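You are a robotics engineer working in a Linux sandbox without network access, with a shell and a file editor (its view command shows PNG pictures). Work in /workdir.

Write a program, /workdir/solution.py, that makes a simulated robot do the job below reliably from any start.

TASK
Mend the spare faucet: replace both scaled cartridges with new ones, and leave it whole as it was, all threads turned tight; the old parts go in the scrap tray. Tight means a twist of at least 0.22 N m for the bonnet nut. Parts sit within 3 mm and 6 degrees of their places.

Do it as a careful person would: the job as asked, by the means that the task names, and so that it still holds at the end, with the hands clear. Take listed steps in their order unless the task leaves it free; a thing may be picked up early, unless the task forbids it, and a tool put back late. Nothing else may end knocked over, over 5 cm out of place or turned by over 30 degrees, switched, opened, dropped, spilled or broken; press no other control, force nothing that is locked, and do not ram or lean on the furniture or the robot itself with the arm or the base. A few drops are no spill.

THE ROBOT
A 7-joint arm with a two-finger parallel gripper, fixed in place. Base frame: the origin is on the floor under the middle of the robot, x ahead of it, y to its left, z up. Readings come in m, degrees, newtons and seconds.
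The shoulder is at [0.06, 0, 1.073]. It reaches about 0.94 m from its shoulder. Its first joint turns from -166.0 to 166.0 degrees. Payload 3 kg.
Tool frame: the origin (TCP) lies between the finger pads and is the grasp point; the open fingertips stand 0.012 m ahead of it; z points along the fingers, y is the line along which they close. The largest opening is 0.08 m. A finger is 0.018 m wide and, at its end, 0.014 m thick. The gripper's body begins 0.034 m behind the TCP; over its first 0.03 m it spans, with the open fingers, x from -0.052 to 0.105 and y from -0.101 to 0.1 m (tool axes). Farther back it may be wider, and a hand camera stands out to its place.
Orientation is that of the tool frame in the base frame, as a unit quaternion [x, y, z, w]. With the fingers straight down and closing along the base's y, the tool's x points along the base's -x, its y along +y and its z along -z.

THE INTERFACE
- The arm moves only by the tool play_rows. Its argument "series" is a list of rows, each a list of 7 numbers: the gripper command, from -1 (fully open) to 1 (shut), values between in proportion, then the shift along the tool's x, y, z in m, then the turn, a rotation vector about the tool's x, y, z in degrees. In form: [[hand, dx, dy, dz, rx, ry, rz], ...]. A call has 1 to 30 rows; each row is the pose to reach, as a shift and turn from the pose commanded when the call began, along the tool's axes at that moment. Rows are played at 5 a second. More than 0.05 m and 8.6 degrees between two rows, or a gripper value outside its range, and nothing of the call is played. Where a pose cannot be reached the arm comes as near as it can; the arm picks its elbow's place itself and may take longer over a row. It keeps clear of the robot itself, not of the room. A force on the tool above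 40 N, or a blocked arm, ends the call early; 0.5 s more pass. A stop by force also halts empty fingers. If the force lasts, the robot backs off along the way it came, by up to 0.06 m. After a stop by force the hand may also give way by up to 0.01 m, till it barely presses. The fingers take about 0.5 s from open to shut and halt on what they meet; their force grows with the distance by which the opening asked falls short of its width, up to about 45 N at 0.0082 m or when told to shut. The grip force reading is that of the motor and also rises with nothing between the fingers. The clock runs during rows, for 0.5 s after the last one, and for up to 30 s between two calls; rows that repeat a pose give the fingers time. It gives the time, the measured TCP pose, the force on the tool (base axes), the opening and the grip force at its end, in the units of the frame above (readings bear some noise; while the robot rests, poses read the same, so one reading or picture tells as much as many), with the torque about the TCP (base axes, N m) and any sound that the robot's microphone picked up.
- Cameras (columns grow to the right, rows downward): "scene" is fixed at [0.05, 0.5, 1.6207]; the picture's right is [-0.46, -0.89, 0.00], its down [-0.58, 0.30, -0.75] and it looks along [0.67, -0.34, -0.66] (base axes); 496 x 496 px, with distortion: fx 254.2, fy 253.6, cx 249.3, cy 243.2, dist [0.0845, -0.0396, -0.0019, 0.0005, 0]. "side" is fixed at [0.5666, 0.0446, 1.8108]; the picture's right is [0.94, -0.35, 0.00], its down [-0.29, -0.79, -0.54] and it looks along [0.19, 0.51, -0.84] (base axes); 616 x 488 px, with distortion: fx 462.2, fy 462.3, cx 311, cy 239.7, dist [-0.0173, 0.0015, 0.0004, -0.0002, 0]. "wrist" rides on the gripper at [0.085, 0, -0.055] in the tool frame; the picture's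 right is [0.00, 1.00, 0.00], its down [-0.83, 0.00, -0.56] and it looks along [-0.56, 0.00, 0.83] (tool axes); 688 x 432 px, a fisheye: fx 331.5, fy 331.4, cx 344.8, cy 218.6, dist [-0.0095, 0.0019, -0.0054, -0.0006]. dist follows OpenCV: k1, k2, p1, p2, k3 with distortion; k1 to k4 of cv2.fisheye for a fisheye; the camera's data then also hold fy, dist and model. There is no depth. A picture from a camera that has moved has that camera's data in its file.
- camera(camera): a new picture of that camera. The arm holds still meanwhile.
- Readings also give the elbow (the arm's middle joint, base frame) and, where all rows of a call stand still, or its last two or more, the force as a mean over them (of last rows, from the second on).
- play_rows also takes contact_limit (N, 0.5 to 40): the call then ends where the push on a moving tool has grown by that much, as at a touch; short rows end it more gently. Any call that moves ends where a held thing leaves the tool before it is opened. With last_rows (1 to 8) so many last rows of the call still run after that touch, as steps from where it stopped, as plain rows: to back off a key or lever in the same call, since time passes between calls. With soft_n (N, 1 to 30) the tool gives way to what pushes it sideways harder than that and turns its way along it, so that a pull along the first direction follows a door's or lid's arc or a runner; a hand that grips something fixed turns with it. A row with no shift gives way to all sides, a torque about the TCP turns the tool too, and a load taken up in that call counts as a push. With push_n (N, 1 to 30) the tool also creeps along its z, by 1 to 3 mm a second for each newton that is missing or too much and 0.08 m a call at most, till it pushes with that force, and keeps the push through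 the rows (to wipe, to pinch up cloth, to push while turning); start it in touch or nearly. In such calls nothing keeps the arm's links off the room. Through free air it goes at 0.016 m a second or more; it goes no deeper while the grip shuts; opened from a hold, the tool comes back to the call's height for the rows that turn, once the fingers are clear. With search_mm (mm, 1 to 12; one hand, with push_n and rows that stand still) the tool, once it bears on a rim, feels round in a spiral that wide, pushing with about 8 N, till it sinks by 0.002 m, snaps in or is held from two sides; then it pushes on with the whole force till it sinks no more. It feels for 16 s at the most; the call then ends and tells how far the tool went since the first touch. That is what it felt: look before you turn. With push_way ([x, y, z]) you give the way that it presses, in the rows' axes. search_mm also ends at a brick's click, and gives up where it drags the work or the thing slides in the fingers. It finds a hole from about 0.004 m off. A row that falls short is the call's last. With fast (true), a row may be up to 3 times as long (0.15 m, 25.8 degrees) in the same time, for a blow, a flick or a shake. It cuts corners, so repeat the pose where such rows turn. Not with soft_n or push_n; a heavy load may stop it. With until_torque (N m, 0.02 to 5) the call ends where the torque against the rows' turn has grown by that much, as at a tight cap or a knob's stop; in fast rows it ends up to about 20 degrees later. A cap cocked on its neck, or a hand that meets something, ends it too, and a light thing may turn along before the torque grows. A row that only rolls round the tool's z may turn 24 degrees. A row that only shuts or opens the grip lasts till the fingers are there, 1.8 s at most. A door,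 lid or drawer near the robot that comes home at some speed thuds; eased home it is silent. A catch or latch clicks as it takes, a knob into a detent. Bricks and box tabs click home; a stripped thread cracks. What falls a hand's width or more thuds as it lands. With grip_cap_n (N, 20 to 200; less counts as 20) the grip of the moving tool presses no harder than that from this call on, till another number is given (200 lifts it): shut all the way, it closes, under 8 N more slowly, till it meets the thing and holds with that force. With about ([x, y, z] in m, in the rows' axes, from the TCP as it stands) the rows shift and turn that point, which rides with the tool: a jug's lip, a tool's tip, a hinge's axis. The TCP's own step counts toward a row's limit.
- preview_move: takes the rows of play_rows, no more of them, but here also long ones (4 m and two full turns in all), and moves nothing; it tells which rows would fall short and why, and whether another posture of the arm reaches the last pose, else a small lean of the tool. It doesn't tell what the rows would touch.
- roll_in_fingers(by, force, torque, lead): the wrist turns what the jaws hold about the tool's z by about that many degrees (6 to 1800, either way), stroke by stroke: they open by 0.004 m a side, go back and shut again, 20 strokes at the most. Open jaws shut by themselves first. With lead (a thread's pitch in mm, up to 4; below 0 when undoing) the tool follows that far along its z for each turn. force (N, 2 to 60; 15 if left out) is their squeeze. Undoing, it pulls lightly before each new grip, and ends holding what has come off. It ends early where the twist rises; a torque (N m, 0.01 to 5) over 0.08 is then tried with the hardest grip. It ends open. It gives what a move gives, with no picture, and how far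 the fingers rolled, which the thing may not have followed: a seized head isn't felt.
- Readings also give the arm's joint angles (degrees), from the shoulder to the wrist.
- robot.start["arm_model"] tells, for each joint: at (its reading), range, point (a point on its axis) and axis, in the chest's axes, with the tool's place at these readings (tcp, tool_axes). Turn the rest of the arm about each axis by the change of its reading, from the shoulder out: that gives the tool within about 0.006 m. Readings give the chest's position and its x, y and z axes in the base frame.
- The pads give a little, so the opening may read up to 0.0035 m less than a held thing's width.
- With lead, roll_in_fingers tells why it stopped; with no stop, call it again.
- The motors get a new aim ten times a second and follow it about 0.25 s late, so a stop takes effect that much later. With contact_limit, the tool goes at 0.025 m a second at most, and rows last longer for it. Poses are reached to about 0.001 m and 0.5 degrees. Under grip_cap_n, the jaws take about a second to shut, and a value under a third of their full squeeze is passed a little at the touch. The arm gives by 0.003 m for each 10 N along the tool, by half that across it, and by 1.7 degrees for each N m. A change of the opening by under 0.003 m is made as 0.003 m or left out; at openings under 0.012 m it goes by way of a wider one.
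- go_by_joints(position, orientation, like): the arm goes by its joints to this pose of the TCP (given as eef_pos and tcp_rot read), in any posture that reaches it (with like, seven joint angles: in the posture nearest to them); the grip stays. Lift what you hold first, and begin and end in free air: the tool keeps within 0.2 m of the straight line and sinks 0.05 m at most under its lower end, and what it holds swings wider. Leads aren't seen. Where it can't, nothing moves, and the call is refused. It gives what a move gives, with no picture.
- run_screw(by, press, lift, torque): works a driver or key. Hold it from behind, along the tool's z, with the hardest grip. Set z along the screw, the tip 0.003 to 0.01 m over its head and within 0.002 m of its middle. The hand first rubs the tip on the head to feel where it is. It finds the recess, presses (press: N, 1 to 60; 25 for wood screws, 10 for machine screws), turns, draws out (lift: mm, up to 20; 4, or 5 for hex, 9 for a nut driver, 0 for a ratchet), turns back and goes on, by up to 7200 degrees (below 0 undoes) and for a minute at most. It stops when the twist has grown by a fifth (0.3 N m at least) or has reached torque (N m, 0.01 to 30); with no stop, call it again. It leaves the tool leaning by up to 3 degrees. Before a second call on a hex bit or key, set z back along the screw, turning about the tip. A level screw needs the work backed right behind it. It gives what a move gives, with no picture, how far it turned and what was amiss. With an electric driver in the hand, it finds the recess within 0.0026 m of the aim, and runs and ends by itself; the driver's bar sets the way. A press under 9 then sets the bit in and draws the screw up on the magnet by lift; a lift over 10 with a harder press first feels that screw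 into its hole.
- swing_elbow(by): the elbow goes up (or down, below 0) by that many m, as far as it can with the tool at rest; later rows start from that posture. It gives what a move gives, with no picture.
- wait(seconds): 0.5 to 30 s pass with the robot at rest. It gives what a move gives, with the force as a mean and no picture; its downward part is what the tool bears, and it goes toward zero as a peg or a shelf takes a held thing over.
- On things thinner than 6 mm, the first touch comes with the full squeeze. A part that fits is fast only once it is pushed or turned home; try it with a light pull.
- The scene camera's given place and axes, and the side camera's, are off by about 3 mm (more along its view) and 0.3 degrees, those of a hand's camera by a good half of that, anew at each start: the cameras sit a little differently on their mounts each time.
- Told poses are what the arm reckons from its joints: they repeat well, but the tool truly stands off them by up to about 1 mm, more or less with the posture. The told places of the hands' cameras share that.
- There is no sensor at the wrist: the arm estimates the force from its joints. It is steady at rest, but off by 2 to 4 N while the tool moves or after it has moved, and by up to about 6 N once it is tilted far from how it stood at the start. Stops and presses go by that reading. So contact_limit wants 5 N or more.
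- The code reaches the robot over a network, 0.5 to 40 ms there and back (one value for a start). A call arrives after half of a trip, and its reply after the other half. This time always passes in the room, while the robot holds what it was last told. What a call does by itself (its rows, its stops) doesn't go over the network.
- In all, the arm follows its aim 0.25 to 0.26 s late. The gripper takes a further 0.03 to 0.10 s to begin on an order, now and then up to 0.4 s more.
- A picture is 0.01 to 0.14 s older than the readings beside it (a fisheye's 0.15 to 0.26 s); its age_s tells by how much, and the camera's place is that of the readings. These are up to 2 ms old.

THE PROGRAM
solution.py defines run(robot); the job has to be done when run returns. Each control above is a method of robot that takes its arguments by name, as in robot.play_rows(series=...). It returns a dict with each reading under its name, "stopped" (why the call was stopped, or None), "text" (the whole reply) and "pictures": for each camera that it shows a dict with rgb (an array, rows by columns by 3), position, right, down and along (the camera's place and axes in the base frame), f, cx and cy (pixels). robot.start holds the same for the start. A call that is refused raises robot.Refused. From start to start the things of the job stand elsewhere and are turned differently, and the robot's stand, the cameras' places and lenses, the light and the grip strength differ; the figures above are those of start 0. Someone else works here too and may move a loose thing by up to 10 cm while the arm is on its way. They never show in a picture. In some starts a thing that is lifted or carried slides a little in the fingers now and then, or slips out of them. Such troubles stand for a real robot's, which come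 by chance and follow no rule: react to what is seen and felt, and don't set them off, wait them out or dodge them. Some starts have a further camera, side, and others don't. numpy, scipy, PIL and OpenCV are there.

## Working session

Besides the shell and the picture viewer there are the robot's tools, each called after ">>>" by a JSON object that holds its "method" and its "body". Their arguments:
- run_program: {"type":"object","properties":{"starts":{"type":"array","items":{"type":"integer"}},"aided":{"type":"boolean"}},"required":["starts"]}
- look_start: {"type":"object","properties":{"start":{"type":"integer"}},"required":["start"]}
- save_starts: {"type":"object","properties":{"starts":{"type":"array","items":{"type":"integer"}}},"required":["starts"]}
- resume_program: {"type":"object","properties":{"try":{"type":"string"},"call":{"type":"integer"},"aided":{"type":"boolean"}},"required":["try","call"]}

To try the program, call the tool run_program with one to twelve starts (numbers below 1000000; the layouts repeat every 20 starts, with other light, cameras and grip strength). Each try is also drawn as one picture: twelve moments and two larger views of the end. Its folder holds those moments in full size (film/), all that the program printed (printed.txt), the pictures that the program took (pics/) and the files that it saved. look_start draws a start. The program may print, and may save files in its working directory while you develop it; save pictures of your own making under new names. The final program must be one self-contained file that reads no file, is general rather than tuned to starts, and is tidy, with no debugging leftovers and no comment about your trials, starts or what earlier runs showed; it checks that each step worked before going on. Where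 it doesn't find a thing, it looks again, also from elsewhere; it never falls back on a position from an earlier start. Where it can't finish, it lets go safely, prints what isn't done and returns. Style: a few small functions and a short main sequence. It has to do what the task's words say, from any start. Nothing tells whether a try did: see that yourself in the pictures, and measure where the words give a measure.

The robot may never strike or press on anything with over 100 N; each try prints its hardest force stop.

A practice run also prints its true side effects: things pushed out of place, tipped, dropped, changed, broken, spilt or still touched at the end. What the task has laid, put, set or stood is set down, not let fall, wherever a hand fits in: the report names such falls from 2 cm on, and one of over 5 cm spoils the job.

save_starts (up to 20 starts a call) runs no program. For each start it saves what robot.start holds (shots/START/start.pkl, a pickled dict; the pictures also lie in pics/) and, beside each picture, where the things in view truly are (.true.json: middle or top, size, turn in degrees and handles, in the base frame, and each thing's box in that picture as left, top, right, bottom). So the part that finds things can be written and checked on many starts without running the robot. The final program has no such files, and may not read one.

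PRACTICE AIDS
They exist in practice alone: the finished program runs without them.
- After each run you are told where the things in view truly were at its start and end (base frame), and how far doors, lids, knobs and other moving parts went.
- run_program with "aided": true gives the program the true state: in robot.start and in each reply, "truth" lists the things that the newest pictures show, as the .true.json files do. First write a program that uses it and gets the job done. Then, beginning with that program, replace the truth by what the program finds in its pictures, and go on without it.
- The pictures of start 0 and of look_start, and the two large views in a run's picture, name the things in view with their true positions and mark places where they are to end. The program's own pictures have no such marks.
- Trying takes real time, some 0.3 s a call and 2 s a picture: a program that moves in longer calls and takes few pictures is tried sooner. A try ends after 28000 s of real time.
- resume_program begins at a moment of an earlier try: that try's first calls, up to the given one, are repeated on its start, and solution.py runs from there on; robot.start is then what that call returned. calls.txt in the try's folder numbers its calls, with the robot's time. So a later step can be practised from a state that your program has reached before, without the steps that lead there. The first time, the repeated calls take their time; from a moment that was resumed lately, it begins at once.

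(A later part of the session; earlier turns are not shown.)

>>> {"method": "run_program", "body": {"starts": [520,521,522,523,524,525,527,528,532,533,535,539]}}

```text
start 520: the program ran to its end; ended at 936 s after 488 calls; force stops 0; side effects: none; picture: runs/057_start520/film.png
truly, at the start (base frame, m): spare faucet middle [0.606, 0.457, 0.919], turned -86.0 degrees; brass cartridge middle [0.648, 0.632, 0.9], turned -70.0 degrees; trim sleeve middle [0.629, 0.534, 0.928], turned -86.0 degrees; brass cartridge middle [0.701, 0.651, 0.9], turned -70.0 degrees; trim sleeve middle [0.641, 0.385, 0.928], turned -86.0 degrees; hot knob middle [0.629, 0.534, 0.968], turned -86.0 degrees; cold knob middle [0.641, 0.385, 0.968], turned -86.0 degrees; scrap tray top [0.636, 0.237, 0.864], turned -103.0 degrees
truly, at the end (base frame, m): spare faucet middle [0.606, 0.457, 0.919], turned -85.0 degrees; brass cartridge middle [0.641, 0.384, 0.94], turned -75.0 degrees; trim sleeve middle [0.629, 0.535, 0.928], turned -84.0 degrees; brass cartridge middle [0.63, 0.534, 0.94], turned -71.0 degrees; trim sleeve middle [0.643, 0.384, 0.928], turned -86.0 degrees; hot knob middle [0.63, 0.534, 0.968], turned -85.0 degrees; cold knob middle [0.642, 0.384, 0.968], turned -86.0 degrees; scaled cartridge middle [0.638, 0.235, 0.898], turned -83.0 degrees; scaled cartridge middle [0.676, 0.243, 0.898], turned -118.0 degrees; scrap tray top [0.636, 0.237, 0.864], turned -103.0 degrees; scrap tray middle [0.636, 0.237, 0.872], turned -103.0 degrees; glass blending bowl middle [0.812, 0.372, 0.885], turned -90.0 degrees; salt crock middle [0.818, 0.235, 0.898], turned -90.0 degrees; vitamin tablet middle [0.776, 0.574, 0.867], turned -90.0 degrees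; tablet press middle [0.85, 0.48, 0.886], turned -90.0 degrees; tablet press lever middle [0.943, 0.48, 1.017], turned to 95.0 degrees (shut 0.0, open 95.0)
truly, parts that move: tablet press lever turns from 0 (shut) to 95 (open) degrees: 95 at the start, 95 to 95 on the way, 95 at the end; saturday morning lid turns from 0 (shut) to 110 (open) degrees: -0 at the start, -0 to -0 on the way, -0 at the end; friday morning lid turns from 0 (shut) to 110 (open) degrees: -0 at the start, -0 to -0 on the way, -0 at the end; top right bench drawer slides from 0 (shut) to 359 (open) mm: 0 at the start, 0 to 0 on the way, 0 at the end; thursday morning lid turns from 0 (shut) to 110 (open) degrees: -0 at the start, -0 to -0 on the way, -0 at the end; mirror dimmer turns from 0 (shut) to 120 (open) degrees: 0 at the start, 0 to 0 on the way, 0 at the end
Both cartridges are replaced.
cpu 71

start 521: the program ran to its end; ended at 864 s after 450 calls; force stops 0; side effects: none; picture: runs/057_start521/film.png
truly, at the start (base frame, m): spare faucet middle [0.539, 0.362, 0.919], turned -99.0 degrees; brass cartridge middle [0.587, 0.596, 0.894], turned -35.0 degrees; trim sleeve middle [0.58, 0.432, 0.928], turned -99.0 degrees; brass cartridge middle [0.461, 0.533, 0.894], turned 79.0 degrees; trim sleeve middle [0.557, 0.283, 0.928], turned -99.0 degrees; hot knob middle [0.58, 0.432, 0.968], turned -99.0 degrees; cold knob middle [0.557, 0.283, 0.968], turned -99.0 degrees; scrap tray top [0.52, 0.154, 0.864], turned -88.0 degrees; scrap tray middle [0.52, 0.154, 0.872], turned -88.0 degrees
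truly, at the end (base frame, m): spare faucet middle [0.539, 0.362, 0.919], turned -99.0 degrees; brass cartridge middle [0.557, 0.284, 0.94], turned -28.0 degrees; trim sleeve middle [0.579, 0.433, 0.928], turned -97.0 degrees; brass cartridge middle [0.58, 0.432, 0.94], turned 81.0 degrees; trim sleeve middle [0.557, 0.284, 0.928], turned -98.0 degrees; hot knob middle [0.579, 0.432, 0.968], turned -98.0 degrees; cold knob middle [0.556, 0.284, 0.968], turned -99.0 degrees; scaled cartridge middle [0.525, 0.153, 0.898], turned -99.0 degrees; scaled cartridge middle [0.487, 0.129, 0.898], turned -121.0 degrees; scrap tray top [0.52, 0.154, 0.864], turned -88.0 degrees; scrap tray middle [0.52, 0.154, 0.872], turned -88.0 degrees; glass blending bowl middle [0.762, 0.272, 0.885], turned -90.0 degrees; salt crock middle [0.768, 0.135, 0.898], turned -90.0 degrees; vitamin tablet middle [0.726, 0.474, 0.867], turned -90.0 degrees; tablet press middle [0.8, 0.38, 0.886], turned -90.0 degrees; cartridge holder middle [0.605, 0.545, 0.871], turned -90.0 degrees
truly, parts that move: tablet press lever turns from 0 (shut) to 95 (open) degrees: 95 at the start, 95 to 95 on the way, 95 at the end; saturday morning lid turns from 0 (shut) to 110 (open) degrees: -0 at the start, -0 to -0 on the way, -0 at the end; friday morning lid turns from 0 (shut) to 110 (open) degrees: -0 at the start, -0 to -0 on the way, -0 at the end; thursday morning lid turns from 0 (shut) to 110 (open) degrees: -0 at the start, -0 to -0 on the way, -0 at the end; top right bench drawer slides from 0 (shut) to 359 (open) mm: 0 at the start, 0 to 0 on the way, 0 at the end; wednesday morning lid turns from 0 (shut) to 110 (open) degrees: -0 at the start, -0 to -0 on the way, -0 at the end; tuesday morning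 lid turns from 0 (shut) to 110 (open) degrees: -0 at the start, -0 to -0 on the way, -0 at the end
Both cartridges are replaced.
cpu 63

start 522: the program ran to its end; ended at 889 s after 495 calls; force stops 0; side effects: none; picture: runs/057_start522/film.png
truly, at the start (base frame, m): spare faucet middle [0.459, 0.497, 0.919], turned -95.0 degrees; brass cartridge middle [0.58, 0.725, 0.894], turned 117.0 degrees; trim sleeve middle [0.495, 0.569, 0.928], turned -95.0 degrees; brass cartridge middle [0.351, 0.663, 0.894], turned 19.0 degrees; trim sleeve middle [0.481, 0.42, 0.928], turned -95.0 degrees; hot knob middle [0.495, 0.569, 0.968], turned -95.0 degrees; cold knob middle [0.481, 0.42, 0.968], turned -95.0 degrees; scrap tray top [0.478, 0.272, 0.864], turned -92.0 degrees; scrap tray middle [0.478, 0.272, 0.872], turned -92.0 degrees; salt crock middle [0.668, 0.285, 0.898], turned -90.0 degrees; glass blending bowl middle [0.662, 0.422, 0.885], turned -90.0 degrees; makeup mirror head middle [0.9, 0.37, 1.095], turned to -0.0 degrees (shut 0.0, open 35.0)
truly, at the end (base frame, m): spare faucet middle [0.458, 0.497, 0.919], turned -95.0 degrees; brass cartridge middle [0.481, 0.42, 0.94], turned 135.0 degrees; trim sleeve middle [0.494, 0.569, 0.928], turned -106.0 degrees; brass cartridge middle [0.495, 0.569, 0.94], turned 17.0 degrees; trim sleeve middle [0.481, 0.42, 0.928], turned -95.0 degrees; hot knob middle [0.495, 0.569, 0.968], turned -96.0 degrees; cold knob middle [0.481, 0.42, 0.968], turned -94.0 degrees; scaled cartridge middle [0.481, 0.272, 0.898], turned -95.0 degrees; scaled cartridge middle [0.45, 0.249, 0.898], turned -103.0 degrees; scrap tray top [0.478, 0.272, 0.864], turned -92.0 degrees; scrap tray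 middle [0.478, 0.272, 0.872], turned -92.0 degrees; glass blending bowl middle [0.662, 0.422, 0.885], turned -90.0 degrees; salt crock middle [0.668, 0.285, 0.898], turned -90.0 degrees; tablet press middle [0.7, 0.53, 0.886], turned -90.0 degrees; vitamin tablet middle [0.626, 0.624, 0.867], turned -90.0 degrees; tablet press lever middle [0.793, 0.53, 1.017], turned to 95.0 degrees (shut 0.0, open 95.0)
truly, parts that move: makeup mirror head turns from 0 (shut) to 35 (open) degrees: -0 at the start, -0 to -0 on the way, -0 at the end; tablet press lever turns from 0 (shut) to 95 (open) degrees: 95 at the start, 95 to 95 on the way, 95 at the end; saturday morning lid turns from 0 (shut) to 110 (open) degrees: -0 at the start, -0 to -0 on the way, -0 at the end; top right bench drawer slides from 0 (shut) to 359 (open) mm: 0 at the start, 0 to 0 on the way, 0 at the end; friday morning lid turns from 0 (shut) to 110 (open) degrees: -0 at the start, -0 to -0 on the way, -0 at the end; thursday morning lid turns from 0 (shut) to 110 (open) degrees: -0 at the start, -0 to -0 on the way, -0 at the end; wednesday morning lid turns from 0 (shut) to 110 (open) degrees: -0 at the start, -0 to -0 on the way, -0 at the end
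Both cartridges are replaced.
cpu 66

start 523: the program ran to its end; ended at 954 s after 509 calls; force stops 0; side effects: none; picture: runs/057_start523/film.png
truly, at the start (base frame, m): spare faucet middle [0.478, 0.494, 0.919], turned -93.0 degrees; brass cartridge middle [0.408, 0.665, 0.894], turned -14.0 degrees; trim sleeve middle [0.512, 0.568, 0.928], turned -93.0 degrees; brass cartridge middle [0.624, 0.601, 0.894], turned -172.0 degrees; trim sleeve middle [0.504, 0.418, 0.928], turned -93.0 degrees; hot knob middle [0.512, 0.568, 0.968], turned -93.0 degrees; cold knob middle [0.504, 0.418, 0.968], turned -93.0 degrees; scrap tray top [0.467, 0.284, 0.864], turned -93.0 degrees; scrap tray middle [0.467, 0.284, 0.872], turned -93.0 degrees
truly, at the end (base frame, m): spare faucet middle [0.479, 0.494, 0.919], turned -93.0 degrees; brass cartridge middle [0.505, 0.418, 0.94], turned -15.0 degrees; trim sleeve middle [0.513, 0.569, 0.928], turned -93.0 degrees; brass cartridge middle [0.512, 0.568, 0.94], turned -169.0 degrees; trim sleeve middle [0.506, 0.417, 0.928], turned -93.0 degrees; hot knob middle [0.512, 0.567, 0.968], turned -93.0 degrees; cold knob middle [0.505, 0.418, 0.968], turned -93.0 degrees; scaled cartridge middle [0.473, 0.281, 0.898], turned -93.0 degrees; scaled cartridge middle [0.428, 0.265, 0.898], turned -116.0 degrees; scrap tray top [0.467, 0.284, 0.864], turned -93.0 degrees; scrap tray middle [0.467, 0.284, 0.872], turned -93.0 degrees; glass blending bowl middle [0.712, 0.422, 0.885], turned -90.0 degrees; salt crock middle [0.718, 0.285, 0.898], turned -90.0 degrees; tablet press middle [0.75, 0.53, 0.886], turned -90.0 degrees; cartridge holder middle [0.555, 0.695, 0.871], turned -90.0 degrees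; tablet press lever middle [0.843, 0.53, 1.017], turned to 95.0 degrees (shut 0.0, open 95.0)
truly, parts that move: saturday morning lid turns from 0 (shut) to 110 (open) degrees: -0 at the start, -0 to -0 on the way, -0 at the end; tablet press lever turns from 0 (shut) to 95 (open) degrees: 95 at the start, 95 to 95 on the way, 95 at the end; top right bench drawer slides from 0 (shut) to 359 (open) mm: 0 at the start, 0 to 0 on the way, 0 at the end; friday morning lid turns from 0 (shut) to 110 (open) degrees: -0 at the start, -0 to -0 on the way, -0 at the end; thursday morning lid turns from 0 (shut) to 110 (open) degrees: -0 at the start, -0 to -0 on the way, -0 at the end; wednesday morning lid turns from 0 (shut) to 110 (open) degrees: -0 at the start, -0 to -0 on the way, -0 at the end
Trouble with the bonnet nut: the part slipped out of the fingers.
Both cartridges are replaced.
cpu 102

start 524: the program ran to its end; ended at 937 s after 493 calls; force stops 0; side effects: none; picture: runs/057_start524/film.png
truly, at the start (base frame, m): spare faucet middle [0.448, 0.453, 0.919], turned -86.0 degrees; brass cartridge middle [0.597, 0.581, 0.894], turned 54.0 degrees; trim sleeve middle [0.472, 0.53, 0.928], turned -86.0 degrees; brass cartridge middle [0.591, 0.5, 0.894], turned -52.0 degrees; trim sleeve middle [0.484, 0.381, 0.928], turned -86.0 degrees; hot knob middle [0.472, 0.53, 0.968], turned -86.0 degrees; cold knob middle [0.484, 0.381, 0.968], turned -86.0 degrees; scrap tray top [0.528, 0.232, 0.864], turned -85.0 degrees; scrap tray middle [0.528, 0.232, 0.872], turned -85.0 degrees
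truly, at the end (base frame, m): spare faucet middle [0.449, 0.454, 0.919], turned -86.0 degrees; brass cartridge middle [0.483, 0.381, 0.94], turned 54.0 degrees; trim sleeve middle [0.474, 0.531, 0.928], turned -85.0 degrees; brass cartridge middle [0.473, 0.53, 0.94], turned -54.0 degrees; trim sleeve middle [0.484, 0.381, 0.928], turned -85.0 degrees; hot knob middle [0.473, 0.531, 0.968], turned -86.0 degrees; cold knob middle [0.483, 0.381, 0.968], turned -85.0 degrees; scaled cartridge middle [0.531, 0.227, 0.898], turned -84.0 degrees; scaled cartridge middle [0.57, 0.249, 0.898], turned -88.0 degrees; scrap tray top [0.528, 0.232, 0.864], turned -85.0 degrees; scrap tray middle [0.528, 0.232, 0.872], turned -85.0 degrees; glass blending bowl middle [0.712, 0.372, 0.885], turned -90.0 degrees; salt crock middle [0.718, 0.235, 0.898], turned -90.0 degrees; vitamin tablet middle [0.676, 0.574, 0.867], turned -90.0 degrees; cartridge holder middle [0.555, 0.645, 0.871], turned -90.0 degrees; tablet press middle [0.75, 0.48, 0.886], turned -90.0 degrees
truly, parts that move: saturday morning lid turns from 0 (shut) to 110 (open) degrees: -0 at the start, -0 to -0 on the way, -0 at the end; top right bench drawer slides from 0 (shut) to 359 (open) mm: 0 at the start, 0 to 0 on the way, 0 at the end; friday morning lid turns from 0 (shut) to 110 (open) degrees: -0 at the start, -0 to -0 on the way, -0 at the end
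Trouble with the new cartridge: the part slipped out of the fingers.
Both cartridges are replaced.
cpu 96

start 525: the program ran to its end; ended at 809 s after 421 calls; force stops 0; side effects: none; picture: runs/057_start525/film.png
truly, at the start (base frame, m): spare faucet middle [0.489, 0.4, 0.919], turned -93.0 degrees; brass cartridge middle [0.455, 0.56, 0.894], turned -65.0 degrees; trim sleeve middle [0.522, 0.474, 0.928], turned -93.0 degrees; brass cartridge middle [0.445, 0.624, 0.894], turned 36.0 degrees; trim sleeve middle [0.515, 0.324, 0.928], turned -93.0 degrees; hot knob middle [0.522, 0.474, 0.968], turned -93.0 degrees; cold knob middle [0.515, 0.324, 0.968], turned -93.0 degrees; scrap tray top [0.477, 0.185, 0.864], turned -102.0 degrees; scrap tray middle [0.477, 0.185, 0.872], turned -102.0 degrees
truly, at the end (base frame, m): spare faucet middle [0.489, 0.4, 0.919], turned -92.0 degrees; brass cartridge middle [0.522, 0.473, 0.94], turned -68.0 degrees; trim sleeve middle [0.523, 0.474, 0.928], turned -91.0 degrees; brass cartridge middle [0.516, 0.324, 0.94], turned 35.0 degrees; trim sleeve middle [0.516, 0.324, 0.928], turned -93.0 degrees; hot knob middle [0.522, 0.473, 0.968], turned -90.0 degrees; cold knob middle [0.516, 0.323, 0.968], turned -93.0 degrees; scaled cartridge middle [0.48, 0.182, 0.898], turned -93.0 degrees; scaled cartridge middle [0.518, 0.153, 0.898], turned -94.0 degrees; scrap tray top [0.477, 0.185, 0.864], turned -102.0 degrees; scrap tray middle [0.477, 0.185, 0.872], turned -102.0 degrees; glass blending bowl middle [0.712, 0.322, 0.885], turned -90.0 degrees; salt crock middle [0.718, 0.185, 0.898], turned -90.0 degrees; vitamin tablet middle [0.676, 0.524, 0.867], turned -90.0 degrees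; tablet press middle [0.75, 0.43, 0.886], turned -90.0 degrees; calcium tablet middle [0.704, 0.524, 0.867], turned -90.0 degrees
truly, parts that move: tablet press lever turns from 0 (shut) to 95 (open) degrees: 95 at the start, 95 to 95 on the way, 95 at the end; saturday morning lid turns from 0 (shut) to 110 (open) degrees: -0 at the start, -0 to -0 on the way, -0 at the end; friday morning lid turns from 0 (shut) to 110 (open) degrees: -0 at the start, -0 to -0 on the way, -0 at the end; top right bench drawer slides from 0 (shut) to 359 (open) mm: 0 at the start, 0 to 0 on the way, 0 at the end; thursday morning lid turns from 0 (shut) to 110 (open) degrees: -0 at the start, -0 to -0 on the way, -0 at the end; wednesday morning lid turns from 0 (shut) to 110 (open) degrees: -0 at the start, -0 to -0 on the way, -0 at the end
Both cartridges are replaced.
cpu 62

start 527: the program ran to its end; ended at 954 s after 504 calls; force stops 0; side effects: none; picture: runs/057_start527/film.png
truly, at the start (base frame, m): spare faucet middle [0.557, 0.305, 0.919], turned -96.0 degrees; brass cartridge middle [0.502, 0.469, 0.894], turned 90.0 degrees; trim sleeve middle [0.594, 0.377, 0.928], turned -96.0 degrees; brass cartridge middle [0.705, 0.179, 0.894], turned -73.0 degrees; trim sleeve middle [0.579, 0.228, 0.928], turned -96.0 degrees; hot knob middle [0.594, 0.377, 0.968], turned -96.0 degrees; cold knob middle [0.579, 0.228, 0.968], turned -96.0 degrees; scrap tray top [0.626, 0.087, 0.864], turned -86.0 degrees
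truly, at the end (base frame, m): spare faucet middle [0.557, 0.304, 0.919], turned -96.0 degrees; brass cartridge middle [0.595, 0.376, 0.94], turned 89.0 degrees; trim sleeve middle [0.596, 0.376, 0.928], turned -97.0 degrees; brass cartridge middle [0.58, 0.227, 0.94], turned -73.0 degrees; trim sleeve middle [0.58, 0.227, 0.928], turned -95.0 degrees; hot knob middle [0.594, 0.376, 0.968], turned -95.0 degrees; cold knob middle [0.579, 0.227, 0.968], turned -95.0 degrees; scaled cartridge middle [0.63, 0.086, 0.898], turned -91.0 degrees; scaled cartridge middle [0.675, 0.108, 0.898], turned -98.0 degrees; scrap tray top [0.626, 0.087, 0.864], turned -86.0 degrees; scrap tray middle [0.626, 0.087, 0.872], turned -86.0 degrees; glass blending bowl middle [0.812, 0.222, 0.885], turned -90.0 degrees; salt crock middle [0.818, 0.085, 0.898], turned -90.0 degrees; vitamin tablet middle [0.776, 0.424, 0.867], turned -90.0 degrees; cartridge holder middle [0.655, 0.495, 0.871], turned -90.0 degrees; tablet press middle [0.85, 0.33, 0.886], turned -90.0 degrees
truly, parts that move: saturday morning lid turns from 0 (shut) to 110 (open) degrees: -0 at the start, -0 to -0 on the way, -0 at the end; friday morning lid turns from 0 (shut) to 110 (open) degrees: -0 at the start, -0 to -0 on the way, -0 at the end; top right bench drawer slides from 0 (shut) to 359 (open) mm: 0 at the start, 0 to 0 on the way, 0 at the end
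Trouble with the bonnet nut: the part slipped out of the fingers.
Both cartridges are replaced.
cpu 94

start 528: the program ran to its end; ended at 830 s after 433 calls; force stops 0; side effects: none; picture: runs/057_start528/film.png
truly, at the start (base frame, m): spare faucet middle [0.498, 0.506, 0.919], turned -107.0 degrees; brass cartridge middle [0.469, 0.694, 0.894], turned 10.0 degrees; trim sleeve middle [0.549, 0.569, 0.928], turned -107.0 degrees; brass cartridge middle [0.421, 0.735, 0.894], turned -73.0 degrees; trim sleeve middle [0.504, 0.426, 0.928], turned -107.0 degrees; hot knob middle [0.549, 0.569, 0.968], turned -107.0 degrees; cold knob middle [0.504, 0.426, 0.968], turned -107.0 degrees; scrap tray top [0.529, 0.274, 0.864], turned -93.0 degrees; scrap tray middle [0.529, 0.274, 0.872], turned -93.0 degrees; salt crock middle [0.718, 0.285, 0.898], turned -90.0 degrees; glass blending bowl middle [0.712, 0.422, 0.885], turned -90.0 degrees
truly, at the end (base frame, m): spare faucet middle [0.498, 0.506, 0.919], turned -107.0 degrees; brass cartridge middle [0.549, 0.569, 0.94], turned 8.0 degrees; trim sleeve middle [0.548, 0.57, 0.928], turned -107.0 degrees; brass cartridge middle [0.505, 0.426, 0.94], turned -75.0 degrees; trim sleeve middle [0.505, 0.426, 0.928], turned -108.0 degrees; hot knob middle [0.549, 0.569, 0.968], turned -107.0 degrees; cold knob middle [0.505, 0.426, 0.968], turned -106.0 degrees; scaled cartridge middle [0.533, 0.273, 0.898], turned -108.0 degrees; scaled cartridge middle [0.495, 0.257, 0.898], turned -124.0 degrees; scrap tray top [0.529, 0.274, 0.864], turned -93.0 degrees; scrap tray middle [0.529, 0.274, 0.872], turned -93.0 degrees; glass blending bowl middle [0.712, 0.422, 0.885], turned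 -90.0 degrees; salt crock middle [0.718, 0.285, 0.898], turned -90.0 degrees; vitamin tablet middle [0.676, 0.624, 0.867], turned -90.0 degrees; tablet press middle [0.75, 0.53, 0.886], turned -90.0 degrees; cartridge holder middle [0.555, 0.695, 0.871], turned -90.0 degrees
truly, parts that move: tablet press lever turns from 0 (shut) to 95 (open) degrees: 95 at the start, 95 to 95 on the way, 95 at the end; saturday morning lid turns from 0 (shut) to 110 (open) degrees: -0 at the start, -0 to -0 on the way, -0 at the end; top right bench drawer slides from 0 (shut) to 359 (open) mm: 0 at the start, 0 to 0 on the way, 0 at the end; friday morning lid turns from 0 (shut) to 110 (open) degrees: -0 at the start, -0 to -0 on the way, -0 at the end; thursday morning lid turns from 0 (shut) to 110 (open) degrees: -0 at the start, -0 to -0 on the way, -0 at the end; wednesday morning lid turns from 0 (shut) to 110 (open) degrees: -0 at the start, -0 to -0 on the way, -0 at the end
Both cartridges are replaced.
cpu 62

start 532: the program ran to its end; ended at 811 s after 434 calls; force stops 0; side effects: none; picture: runs/057_start532/film.png
truly, at the start (base frame, m): spare faucet middle [0.433, 0.504, 0.919], turned -84.0 degrees; brass cartridge middle [0.498, 0.692, 0.9], turned -96.0 degrees; trim sleeve middle [0.454, 0.582, 0.928], turned -84.0 degrees; brass cartridge middle [0.57, 0.381, 0.894], turned -172.0 degrees; trim sleeve middle [0.471, 0.433, 0.928], turned -84.0 degrees; hot knob middle [0.454, 0.582, 0.968], turned -84.0 degrees; cold knob middle [0.471, 0.433, 0.968], turned -84.0 degrees; scrap tray top [0.436, 0.29, 0.864], turned -98.0 degrees; scrap tray middle [0.436, 0.29, 0.872], turned -98.0 degrees; salt crock middle [0.668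, 0.285, 0.898], turned -90.0 degrees
truly, at the end (base frame, m): spare faucet middle [0.434, 0.504, 0.919], turned -84.0 degrees; brass cartridge middle [0.455, 0.582, 0.94], turned -83.0 degrees; trim sleeve middle [0.456, 0.582, 0.928], turned -83.0 degrees; brass cartridge middle [0.472, 0.433, 0.94], turned -173.0 degrees; trim sleeve middle [0.473, 0.432, 0.928], turned -83.0 degrees; hot knob middle [0.455, 0.582, 0.968], turned -83.0 degrees; cold knob middle [0.472, 0.433, 0.968], turned -84.0 degrees; scaled cartridge middle [0.443, 0.288, 0.898], turned -82.0 degrees; scaled cartridge middle [0.398, 0.304, 0.898], turned -86.0 degrees; scrap tray top [0.437, 0.29, 0.864], turned -98.0 degrees; scrap tray middle [0.437, 0.29, 0.872], turned -98.0 degrees; glass blending bowl middle [0.662, 0.422, 0.885], turned -90.0 degrees; salt crock middle [0.668, 0.285, 0.898], turned -90.0 degrees; vitamin tablet middle [0.626, 0.624, 0.867], turned -90.0 degrees; tablet press middle [0.7, 0.53, 0.886], turned -90.0 degrees; cartridge holder middle [0.526, 0.689, 0.871], turned -96.0 degrees
truly, parts that move: saturday morning lid turns from 0 (shut) to 110 (open) degrees: -0 at the start, -0 to -0 on the way, -0 at the end; friday morning lid turns from 0 (shut) to 110 (open) degrees: -0 at the start, -0 to -0 on the way, -0 at the end; tablet press lever turns from 0 (shut) to 95 (open) degrees: 95 at the start, 95 to 95 on the way, 95 at the end; top right bench drawer slides from 0 (shut) to 359 (open) mm: 0 at the start, 0 to 0 on the way, 0 at the end
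Both cartridges are replaced.
cpu 58

start 533: the program ran to its end; ended at 1068 s after 570 calls; force stops 0; side effects: none; picture: runs/057_start533/film.png
truly, at the start (base frame, m): spare faucet middle [0.596, 0.454, 0.919], turned -77.0 degrees; brass cartridge middle [0.631, 0.695, 0.9], turned -98.0 degrees; trim sleeve middle [0.608, 0.534, 0.928], turned -77.0 degrees; brass cartridge middle [0.572, 0.649, 0.894], turned 2.0 degrees; trim sleeve middle [0.643, 0.388, 0.928], turned -77.0 degrees; hot knob middle [0.608, 0.534, 0.968], turned -77.0 degrees; cold knob middle [0.643, 0.388, 0.968], turned -77.0 degrees; scrap tray top [0.596, 0.243, 0.864], turned -91.0 degrees; scrap tray middle [0.596, 0.243, 0.872], turned -91.0 degrees
truly, at the end (base frame, m): spare faucet middle [0.597, 0.454, 0.919], turned -76.0 degrees; brass cartridge middle [0.609, 0.534, 0.94], turned -38.0 degrees; trim sleeve middle [0.608, 0.534, 0.928], turned -80.0 degrees; brass cartridge middle [0.643, 0.389, 0.94], turned -2.0 degrees; trim sleeve middle [0.643, 0.388, 0.928], turned -69.0 degrees; hot knob middle [0.608, 0.534, 0.968], turned -78.0 degrees; cold knob middle [0.643, 0.388, 0.968], turned -74.0 degrees; scaled cartridge middle [0.6, 0.242, 0.898], turned -76.0 degrees; scaled cartridge middle [0.646, 0.227, 0.898], turned -84.0 degrees; scrap tray top [0.596, 0.243, 0.864], turned -91.0 degrees; glass blending bowl middle [0.812, 0.372, 0.885], turned -90.0 degrees; scrap tray middle [0.596, 0.243, 0.872], turned -91.0 degrees; salt crock middle [0.818, 0.235, 0.898], turned -90.0 degrees; vitamin tablet middle [0.776, 0.574, 0.867], turned -90.0 degrees; tablet press middle [0.85, 0.48, 0.886], turned -90.0 degrees; tablet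 press lever middle [0.943, 0.48, 1.017], turned to 95.0 degrees (shut 0.0, open 95.0)
truly, parts that move: tablet press lever turns from 0 (shut) to 95 (open) degrees: 95 at the start, 95 to 95 on the way, 95 at the end; top right bench drawer slides from 0 (shut) to 359 (open) mm: 0 at the start, 0 to 0 on the way, 0 at the end; saturday morning lid turns from 0 (shut) to 110 (open) degrees: -0 at the start, -0 to -0 on the way, -0 at the end; friday morning lid turns from 0 (shut) to 110 (open) degrees: -0 at the start, -0 to -0 on the way, -0 at the end; thursday morning lid turns from 0 (shut) to 110 (open) degrees: -0 at the start, -0 to -0 on the way, -0 at the end; wednesday morning lid turns from 0 (shut) to 110 (open) degrees: -0 at the start, -0 to -0 on the way, -0 at the end; tuesday morning lid turns from 0 (shut) to 110 (open) degrees: -0 at the start, -0 to -0 on the way, -0 at the end
Trouble with the hot knob and sleeve: the part slipped out of the fingers.
Both cartridges are replaced.
cpu 106

start 535: the program ran to its end; ended at 1554 s after 858 calls; force stops 0; side effects: none; picture: runs/057_start535/film.png
truly, at the start (base frame, m): spare faucet middle [0.561, 0.344, 0.919], turned -90.0 degrees; brass cartridge middle [0.517, 0.544, 0.894], turned 35.0 degrees; trim sleeve middle [0.592, 0.419, 0.928], turned -90.0 degrees; brass cartridge middle [0.466, 0.582, 0.894], turned -33.0 degrees; trim sleeve middle [0.591, 0.269, 0.928], turned -90.0 degrees; hot knob middle [0.592, 0.419, 0.968], turned -90.0 degrees; cold knob middle [0.591, 0.269, 0.968], turned -90.0 degrees; scrap tray top [0.517, 0.126, 0.864], turned -84.0 degrees; scrap tray middle [0.517, 0.126, 0.872], turned -84.0 degrees; salt crock middle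 [0.768, 0.135, 0.898], turned -90.0 degrees
truly, at the end (base frame, m): spare faucet middle [0.56, 0.345, 0.919], turned -90.0 degrees; brass cartridge middle [0.59, 0.42, 0.94], turned 35.0 degrees; trim sleeve middle [0.59, 0.421, 0.928], turned -92.0 degrees; brass cartridge middle [0.589, 0.27, 0.94], turned -32.0 degrees; trim sleeve middle [0.589, 0.271, 0.928], turned -85.0 degrees; hot knob middle [0.59, 0.42, 0.968], turned -92.0 degrees; cold knob middle [0.59, 0.27, 0.968], turned 161.0 degrees; scaled cartridge middle [0.526, 0.117, 0.898], turned -87.0 degrees; scaled cartridge middle [0.489, 0.095, 0.898], turned -103.0 degrees; scrap tray top [0.517, 0.115, 0.864], turned -76.0 degrees; glass blending bowl middle [0.762, 0.272, 0.885], turned -90.0 degrees; scrap tray middle [0.517, 0.115, 0.872], turned -76.0 degrees; salt crock middle [0.768, 0.135, 0.898], turned -90.0 degrees; tablet press middle [0.8, 0.38, 0.886], turned -90.0 degrees; vitamin tablet middle [0.726, 0.474, 0.867], turned -90.0 degrees; tablet press lever middle [0.893, 0.38, 1.017], turned to 95.0 degrees (shut 0.0, open 95.0)
truly, parts that move: tablet press lever turns from 0 (shut) to 95 (open) degrees: 95 at the start, 95 to 95 on the way, 95 at the end; saturday morning lid turns from 0 (shut) to 110 (open) degrees: -0 at the start, -0 to -0 on the way, -0 at the end; friday morning lid turns from 0 (shut) to 110 (open) degrees: -0 at the start, -0 to -0 on the way, -0 at the end; top right bench drawer slides from 0 (shut) to 359 (open) mm: 0 at the start, 0 to 0 on the way, 0 at the end; thursday morning lid turns from 0 (shut) to 110 (open) degrees: -0 at the start, -0 to -0 on the way, -0 at the end; mirror dimmer turns from 0 (shut) to 120 (open) degrees: 0 at the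 start, 0 to 0 on the way, 0 at the end; wednesday morning lid turns from 0 (shut) to 110 (open) degrees: -0 at the start, -0 to -0 on the way, -0 at the end
Trouble with the bonnet nut: the bonnet nut is not where it should be.
Trouble with the bonnet nut: the bonnet nut is not where it should be.
Trouble with the bonnet nut: the bonnet nut is not where it should be.
Trouble with the bonnet nut: the bonnet nut is not where it should be.
Trouble with the bonnet nut: the bonnet nut is not where it should be.
Trouble with the cold knob and sleeve: the part slipped out of the fingers.
Both cartridges are replaced.
cpu 459

start 539: the program ran to its end; ended at 843 s after 451 calls; force stops 0; side effects: none; picture: runs/057_start539/film.png
truly, at the start (base frame, m): spare faucet middle [0.456, 0.489, 0.919], turned -90.0 degrees; brass cartridge middle [0.59, 0.61, 0.894], turned 154.0 degrees; trim sleeve middle [0.486, 0.563, 0.928], turned -90.0 degrees; brass cartridge middle [0.535, 0.644, 0.894], turned 95.0 degrees; trim sleeve middle [0.485, 0.413, 0.928], turned -90.0 degrees; hot knob middle [0.486, 0.563, 0.968], turned -90.0 degrees; cold knob middle [0.485, 0.413, 0.968], turned -90.0 degrees; scrap tray top [0.474, 0.269, 0.864], turned -92.0 degrees; scrap tray middle [0.474, 0.269, 0.872], turned -92.0 degrees; glass blending bowl middle [0.712, 0.422, 0.885], turned -90.0 degrees; salt crock middle [0.718, 0.285, 0.898], turned -90.0 degrees; cartridge holder middle [0.555, 0.695, 0.871], turned -90.0 degrees
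truly, at the end (base frame, m): spare faucet middle [0.456, 0.489, 0.919], turned -90.0 degrees; brass cartridge middle [0.485, 0.414, 0.94], turned 155.0 degrees; trim sleeve middle [0.487, 0.564, 0.928], turned -90.0 degrees; brass cartridge middle [0.487, 0.564, 0.94], turned 92.0 degrees; trim sleeve middle [0.485, 0.414, 0.928], turned -90.0 degrees; hot knob middle [0.486, 0.564, 0.968], turned -90.0 degrees; cold knob middle [0.485, 0.414, 0.968], turned -90.0 degrees; scaled cartridge middle [0.48, 0.266, 0.898], turned -89.0 degrees; scaled cartridge middle [0.435, 0.281, 0.898], turned -94.0 degrees; scrap tray top [0.474, 0.269, 0.864], turned -92.0 degrees; scrap tray middle [0.474, 0.269, 0.872], turned -92.0 degrees; glass blending bowl middle [0.712, 0.422, 0.885], turned -90.0 degrees; salt crock middle [0.718, 0.285, 0.898], turned -90.0 degrees; cartridge holder middle [0.555, 0.695, 0.871], turned -90.0 degrees; tablet press middle [0.75, 0.53, 0.886], turned -90.0 degrees; tablet dish middle [0.69, 0.65, 0.868], turned -90.0 degrees
truly, parts that move: saturday morning lid turns from 0 (shut) to 110 (open) degrees: -0 at the start, -0 to -0 on the way, -0 at the end; top right bench drawer slides from 0 (shut) to 359 (open) mm: 0 at the start, 0 to 0 on the way, 0 at the end; friday morning lid turns from 0 (shut) to 110 (open) degrees: -0 at the start, -0 to -0 on the way, -0 at the end; thursday morning lid turns from 0 (shut) to 110 (open) degrees: -0 at the start, -0 to -0 on the way, -0 at the end; wednesday morning lid turns from 0 (shut) to 110 (open) degrees: -0 at the start, -0 to -0 on the way, -0 at the end
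Both cartridges are replaced.
cpu 63
```

View /workdir/runs/057_start535/film.png

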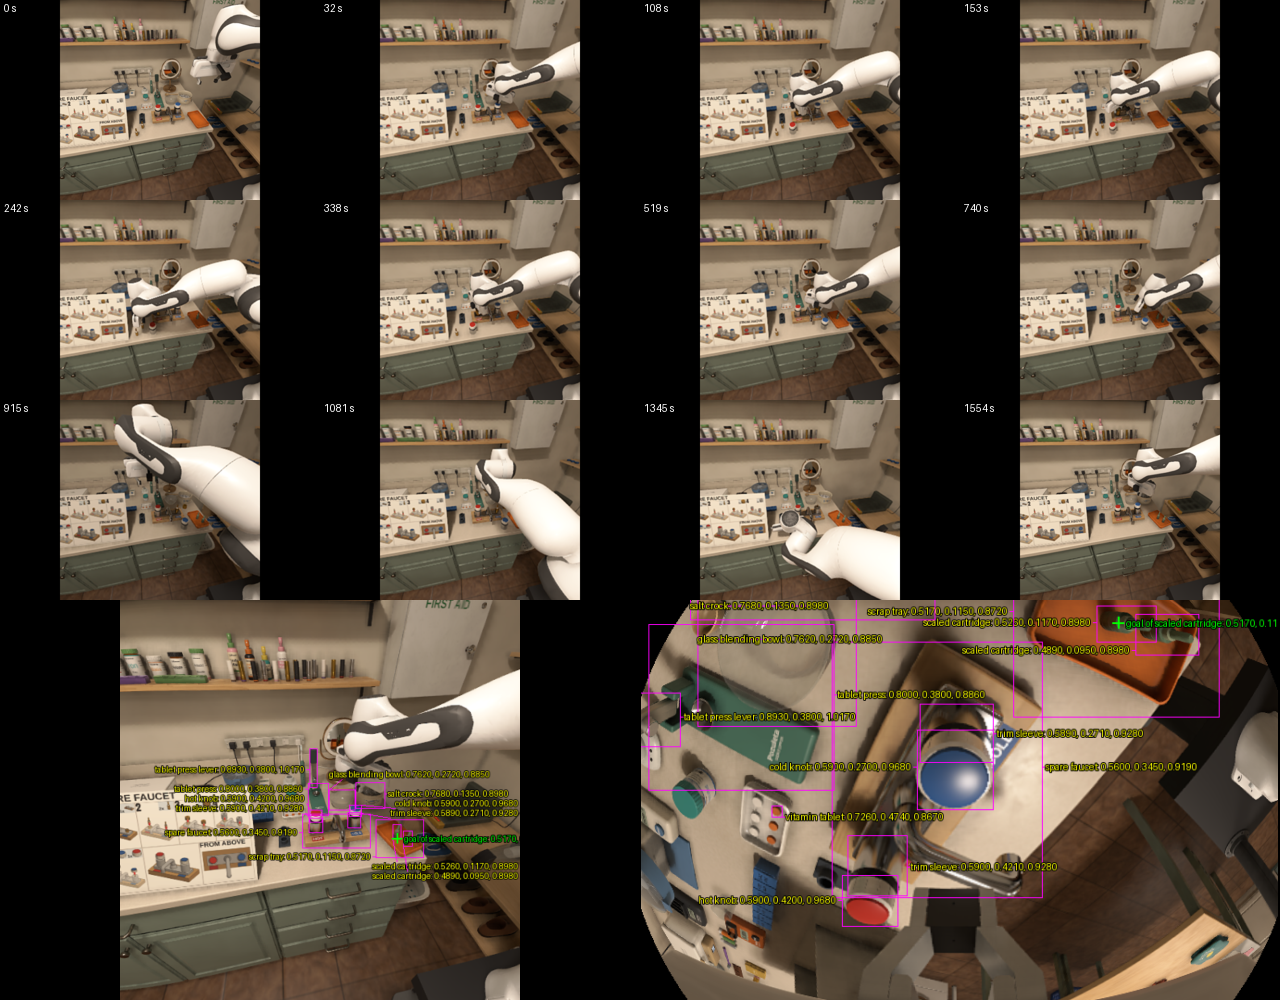

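```bash
cd /workdir && wc -l runs/057_start535/log.txt && grep -n "Trouble\|trouble" runs/057_start535/log.txt | head -20; cat lg.py
```

```text
915 runs/057_start535/log.txt
import sys,re
# lg.py dir [from to] : condensed log; with range prints all lines
d=sys.argv[1]; L=open(f'runs/{d}/log.txt').read().split('\n')
def num(l):
    m=re.match(r'\s*#?(\d+) ',l); return int(m.group(1)) if m else -1
def short(l):
    l=re.sub(r'stops so far[^|]*','',l); l=re.sub(r"\{'contact_limit': (\d+)\}",r'L\1',l); l=re.sub(r' q4=\S+ q7=\S+','',l); l=l.replace(', ',',').replace('stopped in row','stop').replace('knob and sleeve','trim').replace(' cartridge','').replace('tilt ','t')
    l=re.sub(r'(-?\d+\.\d\d)\d+(?=[,\]]| )',lambda m:m.group(0) if abs(float(m.group(0)))<1.3 and 'hang' not in l and 'nominal' not in l else m.group(1)[:-1],l)
    return l.strip()[:190]
if len(sys.argv)>3:
    for l in L:
        if int(sys.argv[2])<=num(l)<=int(sys.argv[3]): print(short(l))
else:
    pat=sys.argv[2] if len(sys.argv)>2 else r'TROUBLE|SLID|left the|Error'
    for l in L:
        if re.search(pat,l): print(short(l))
```

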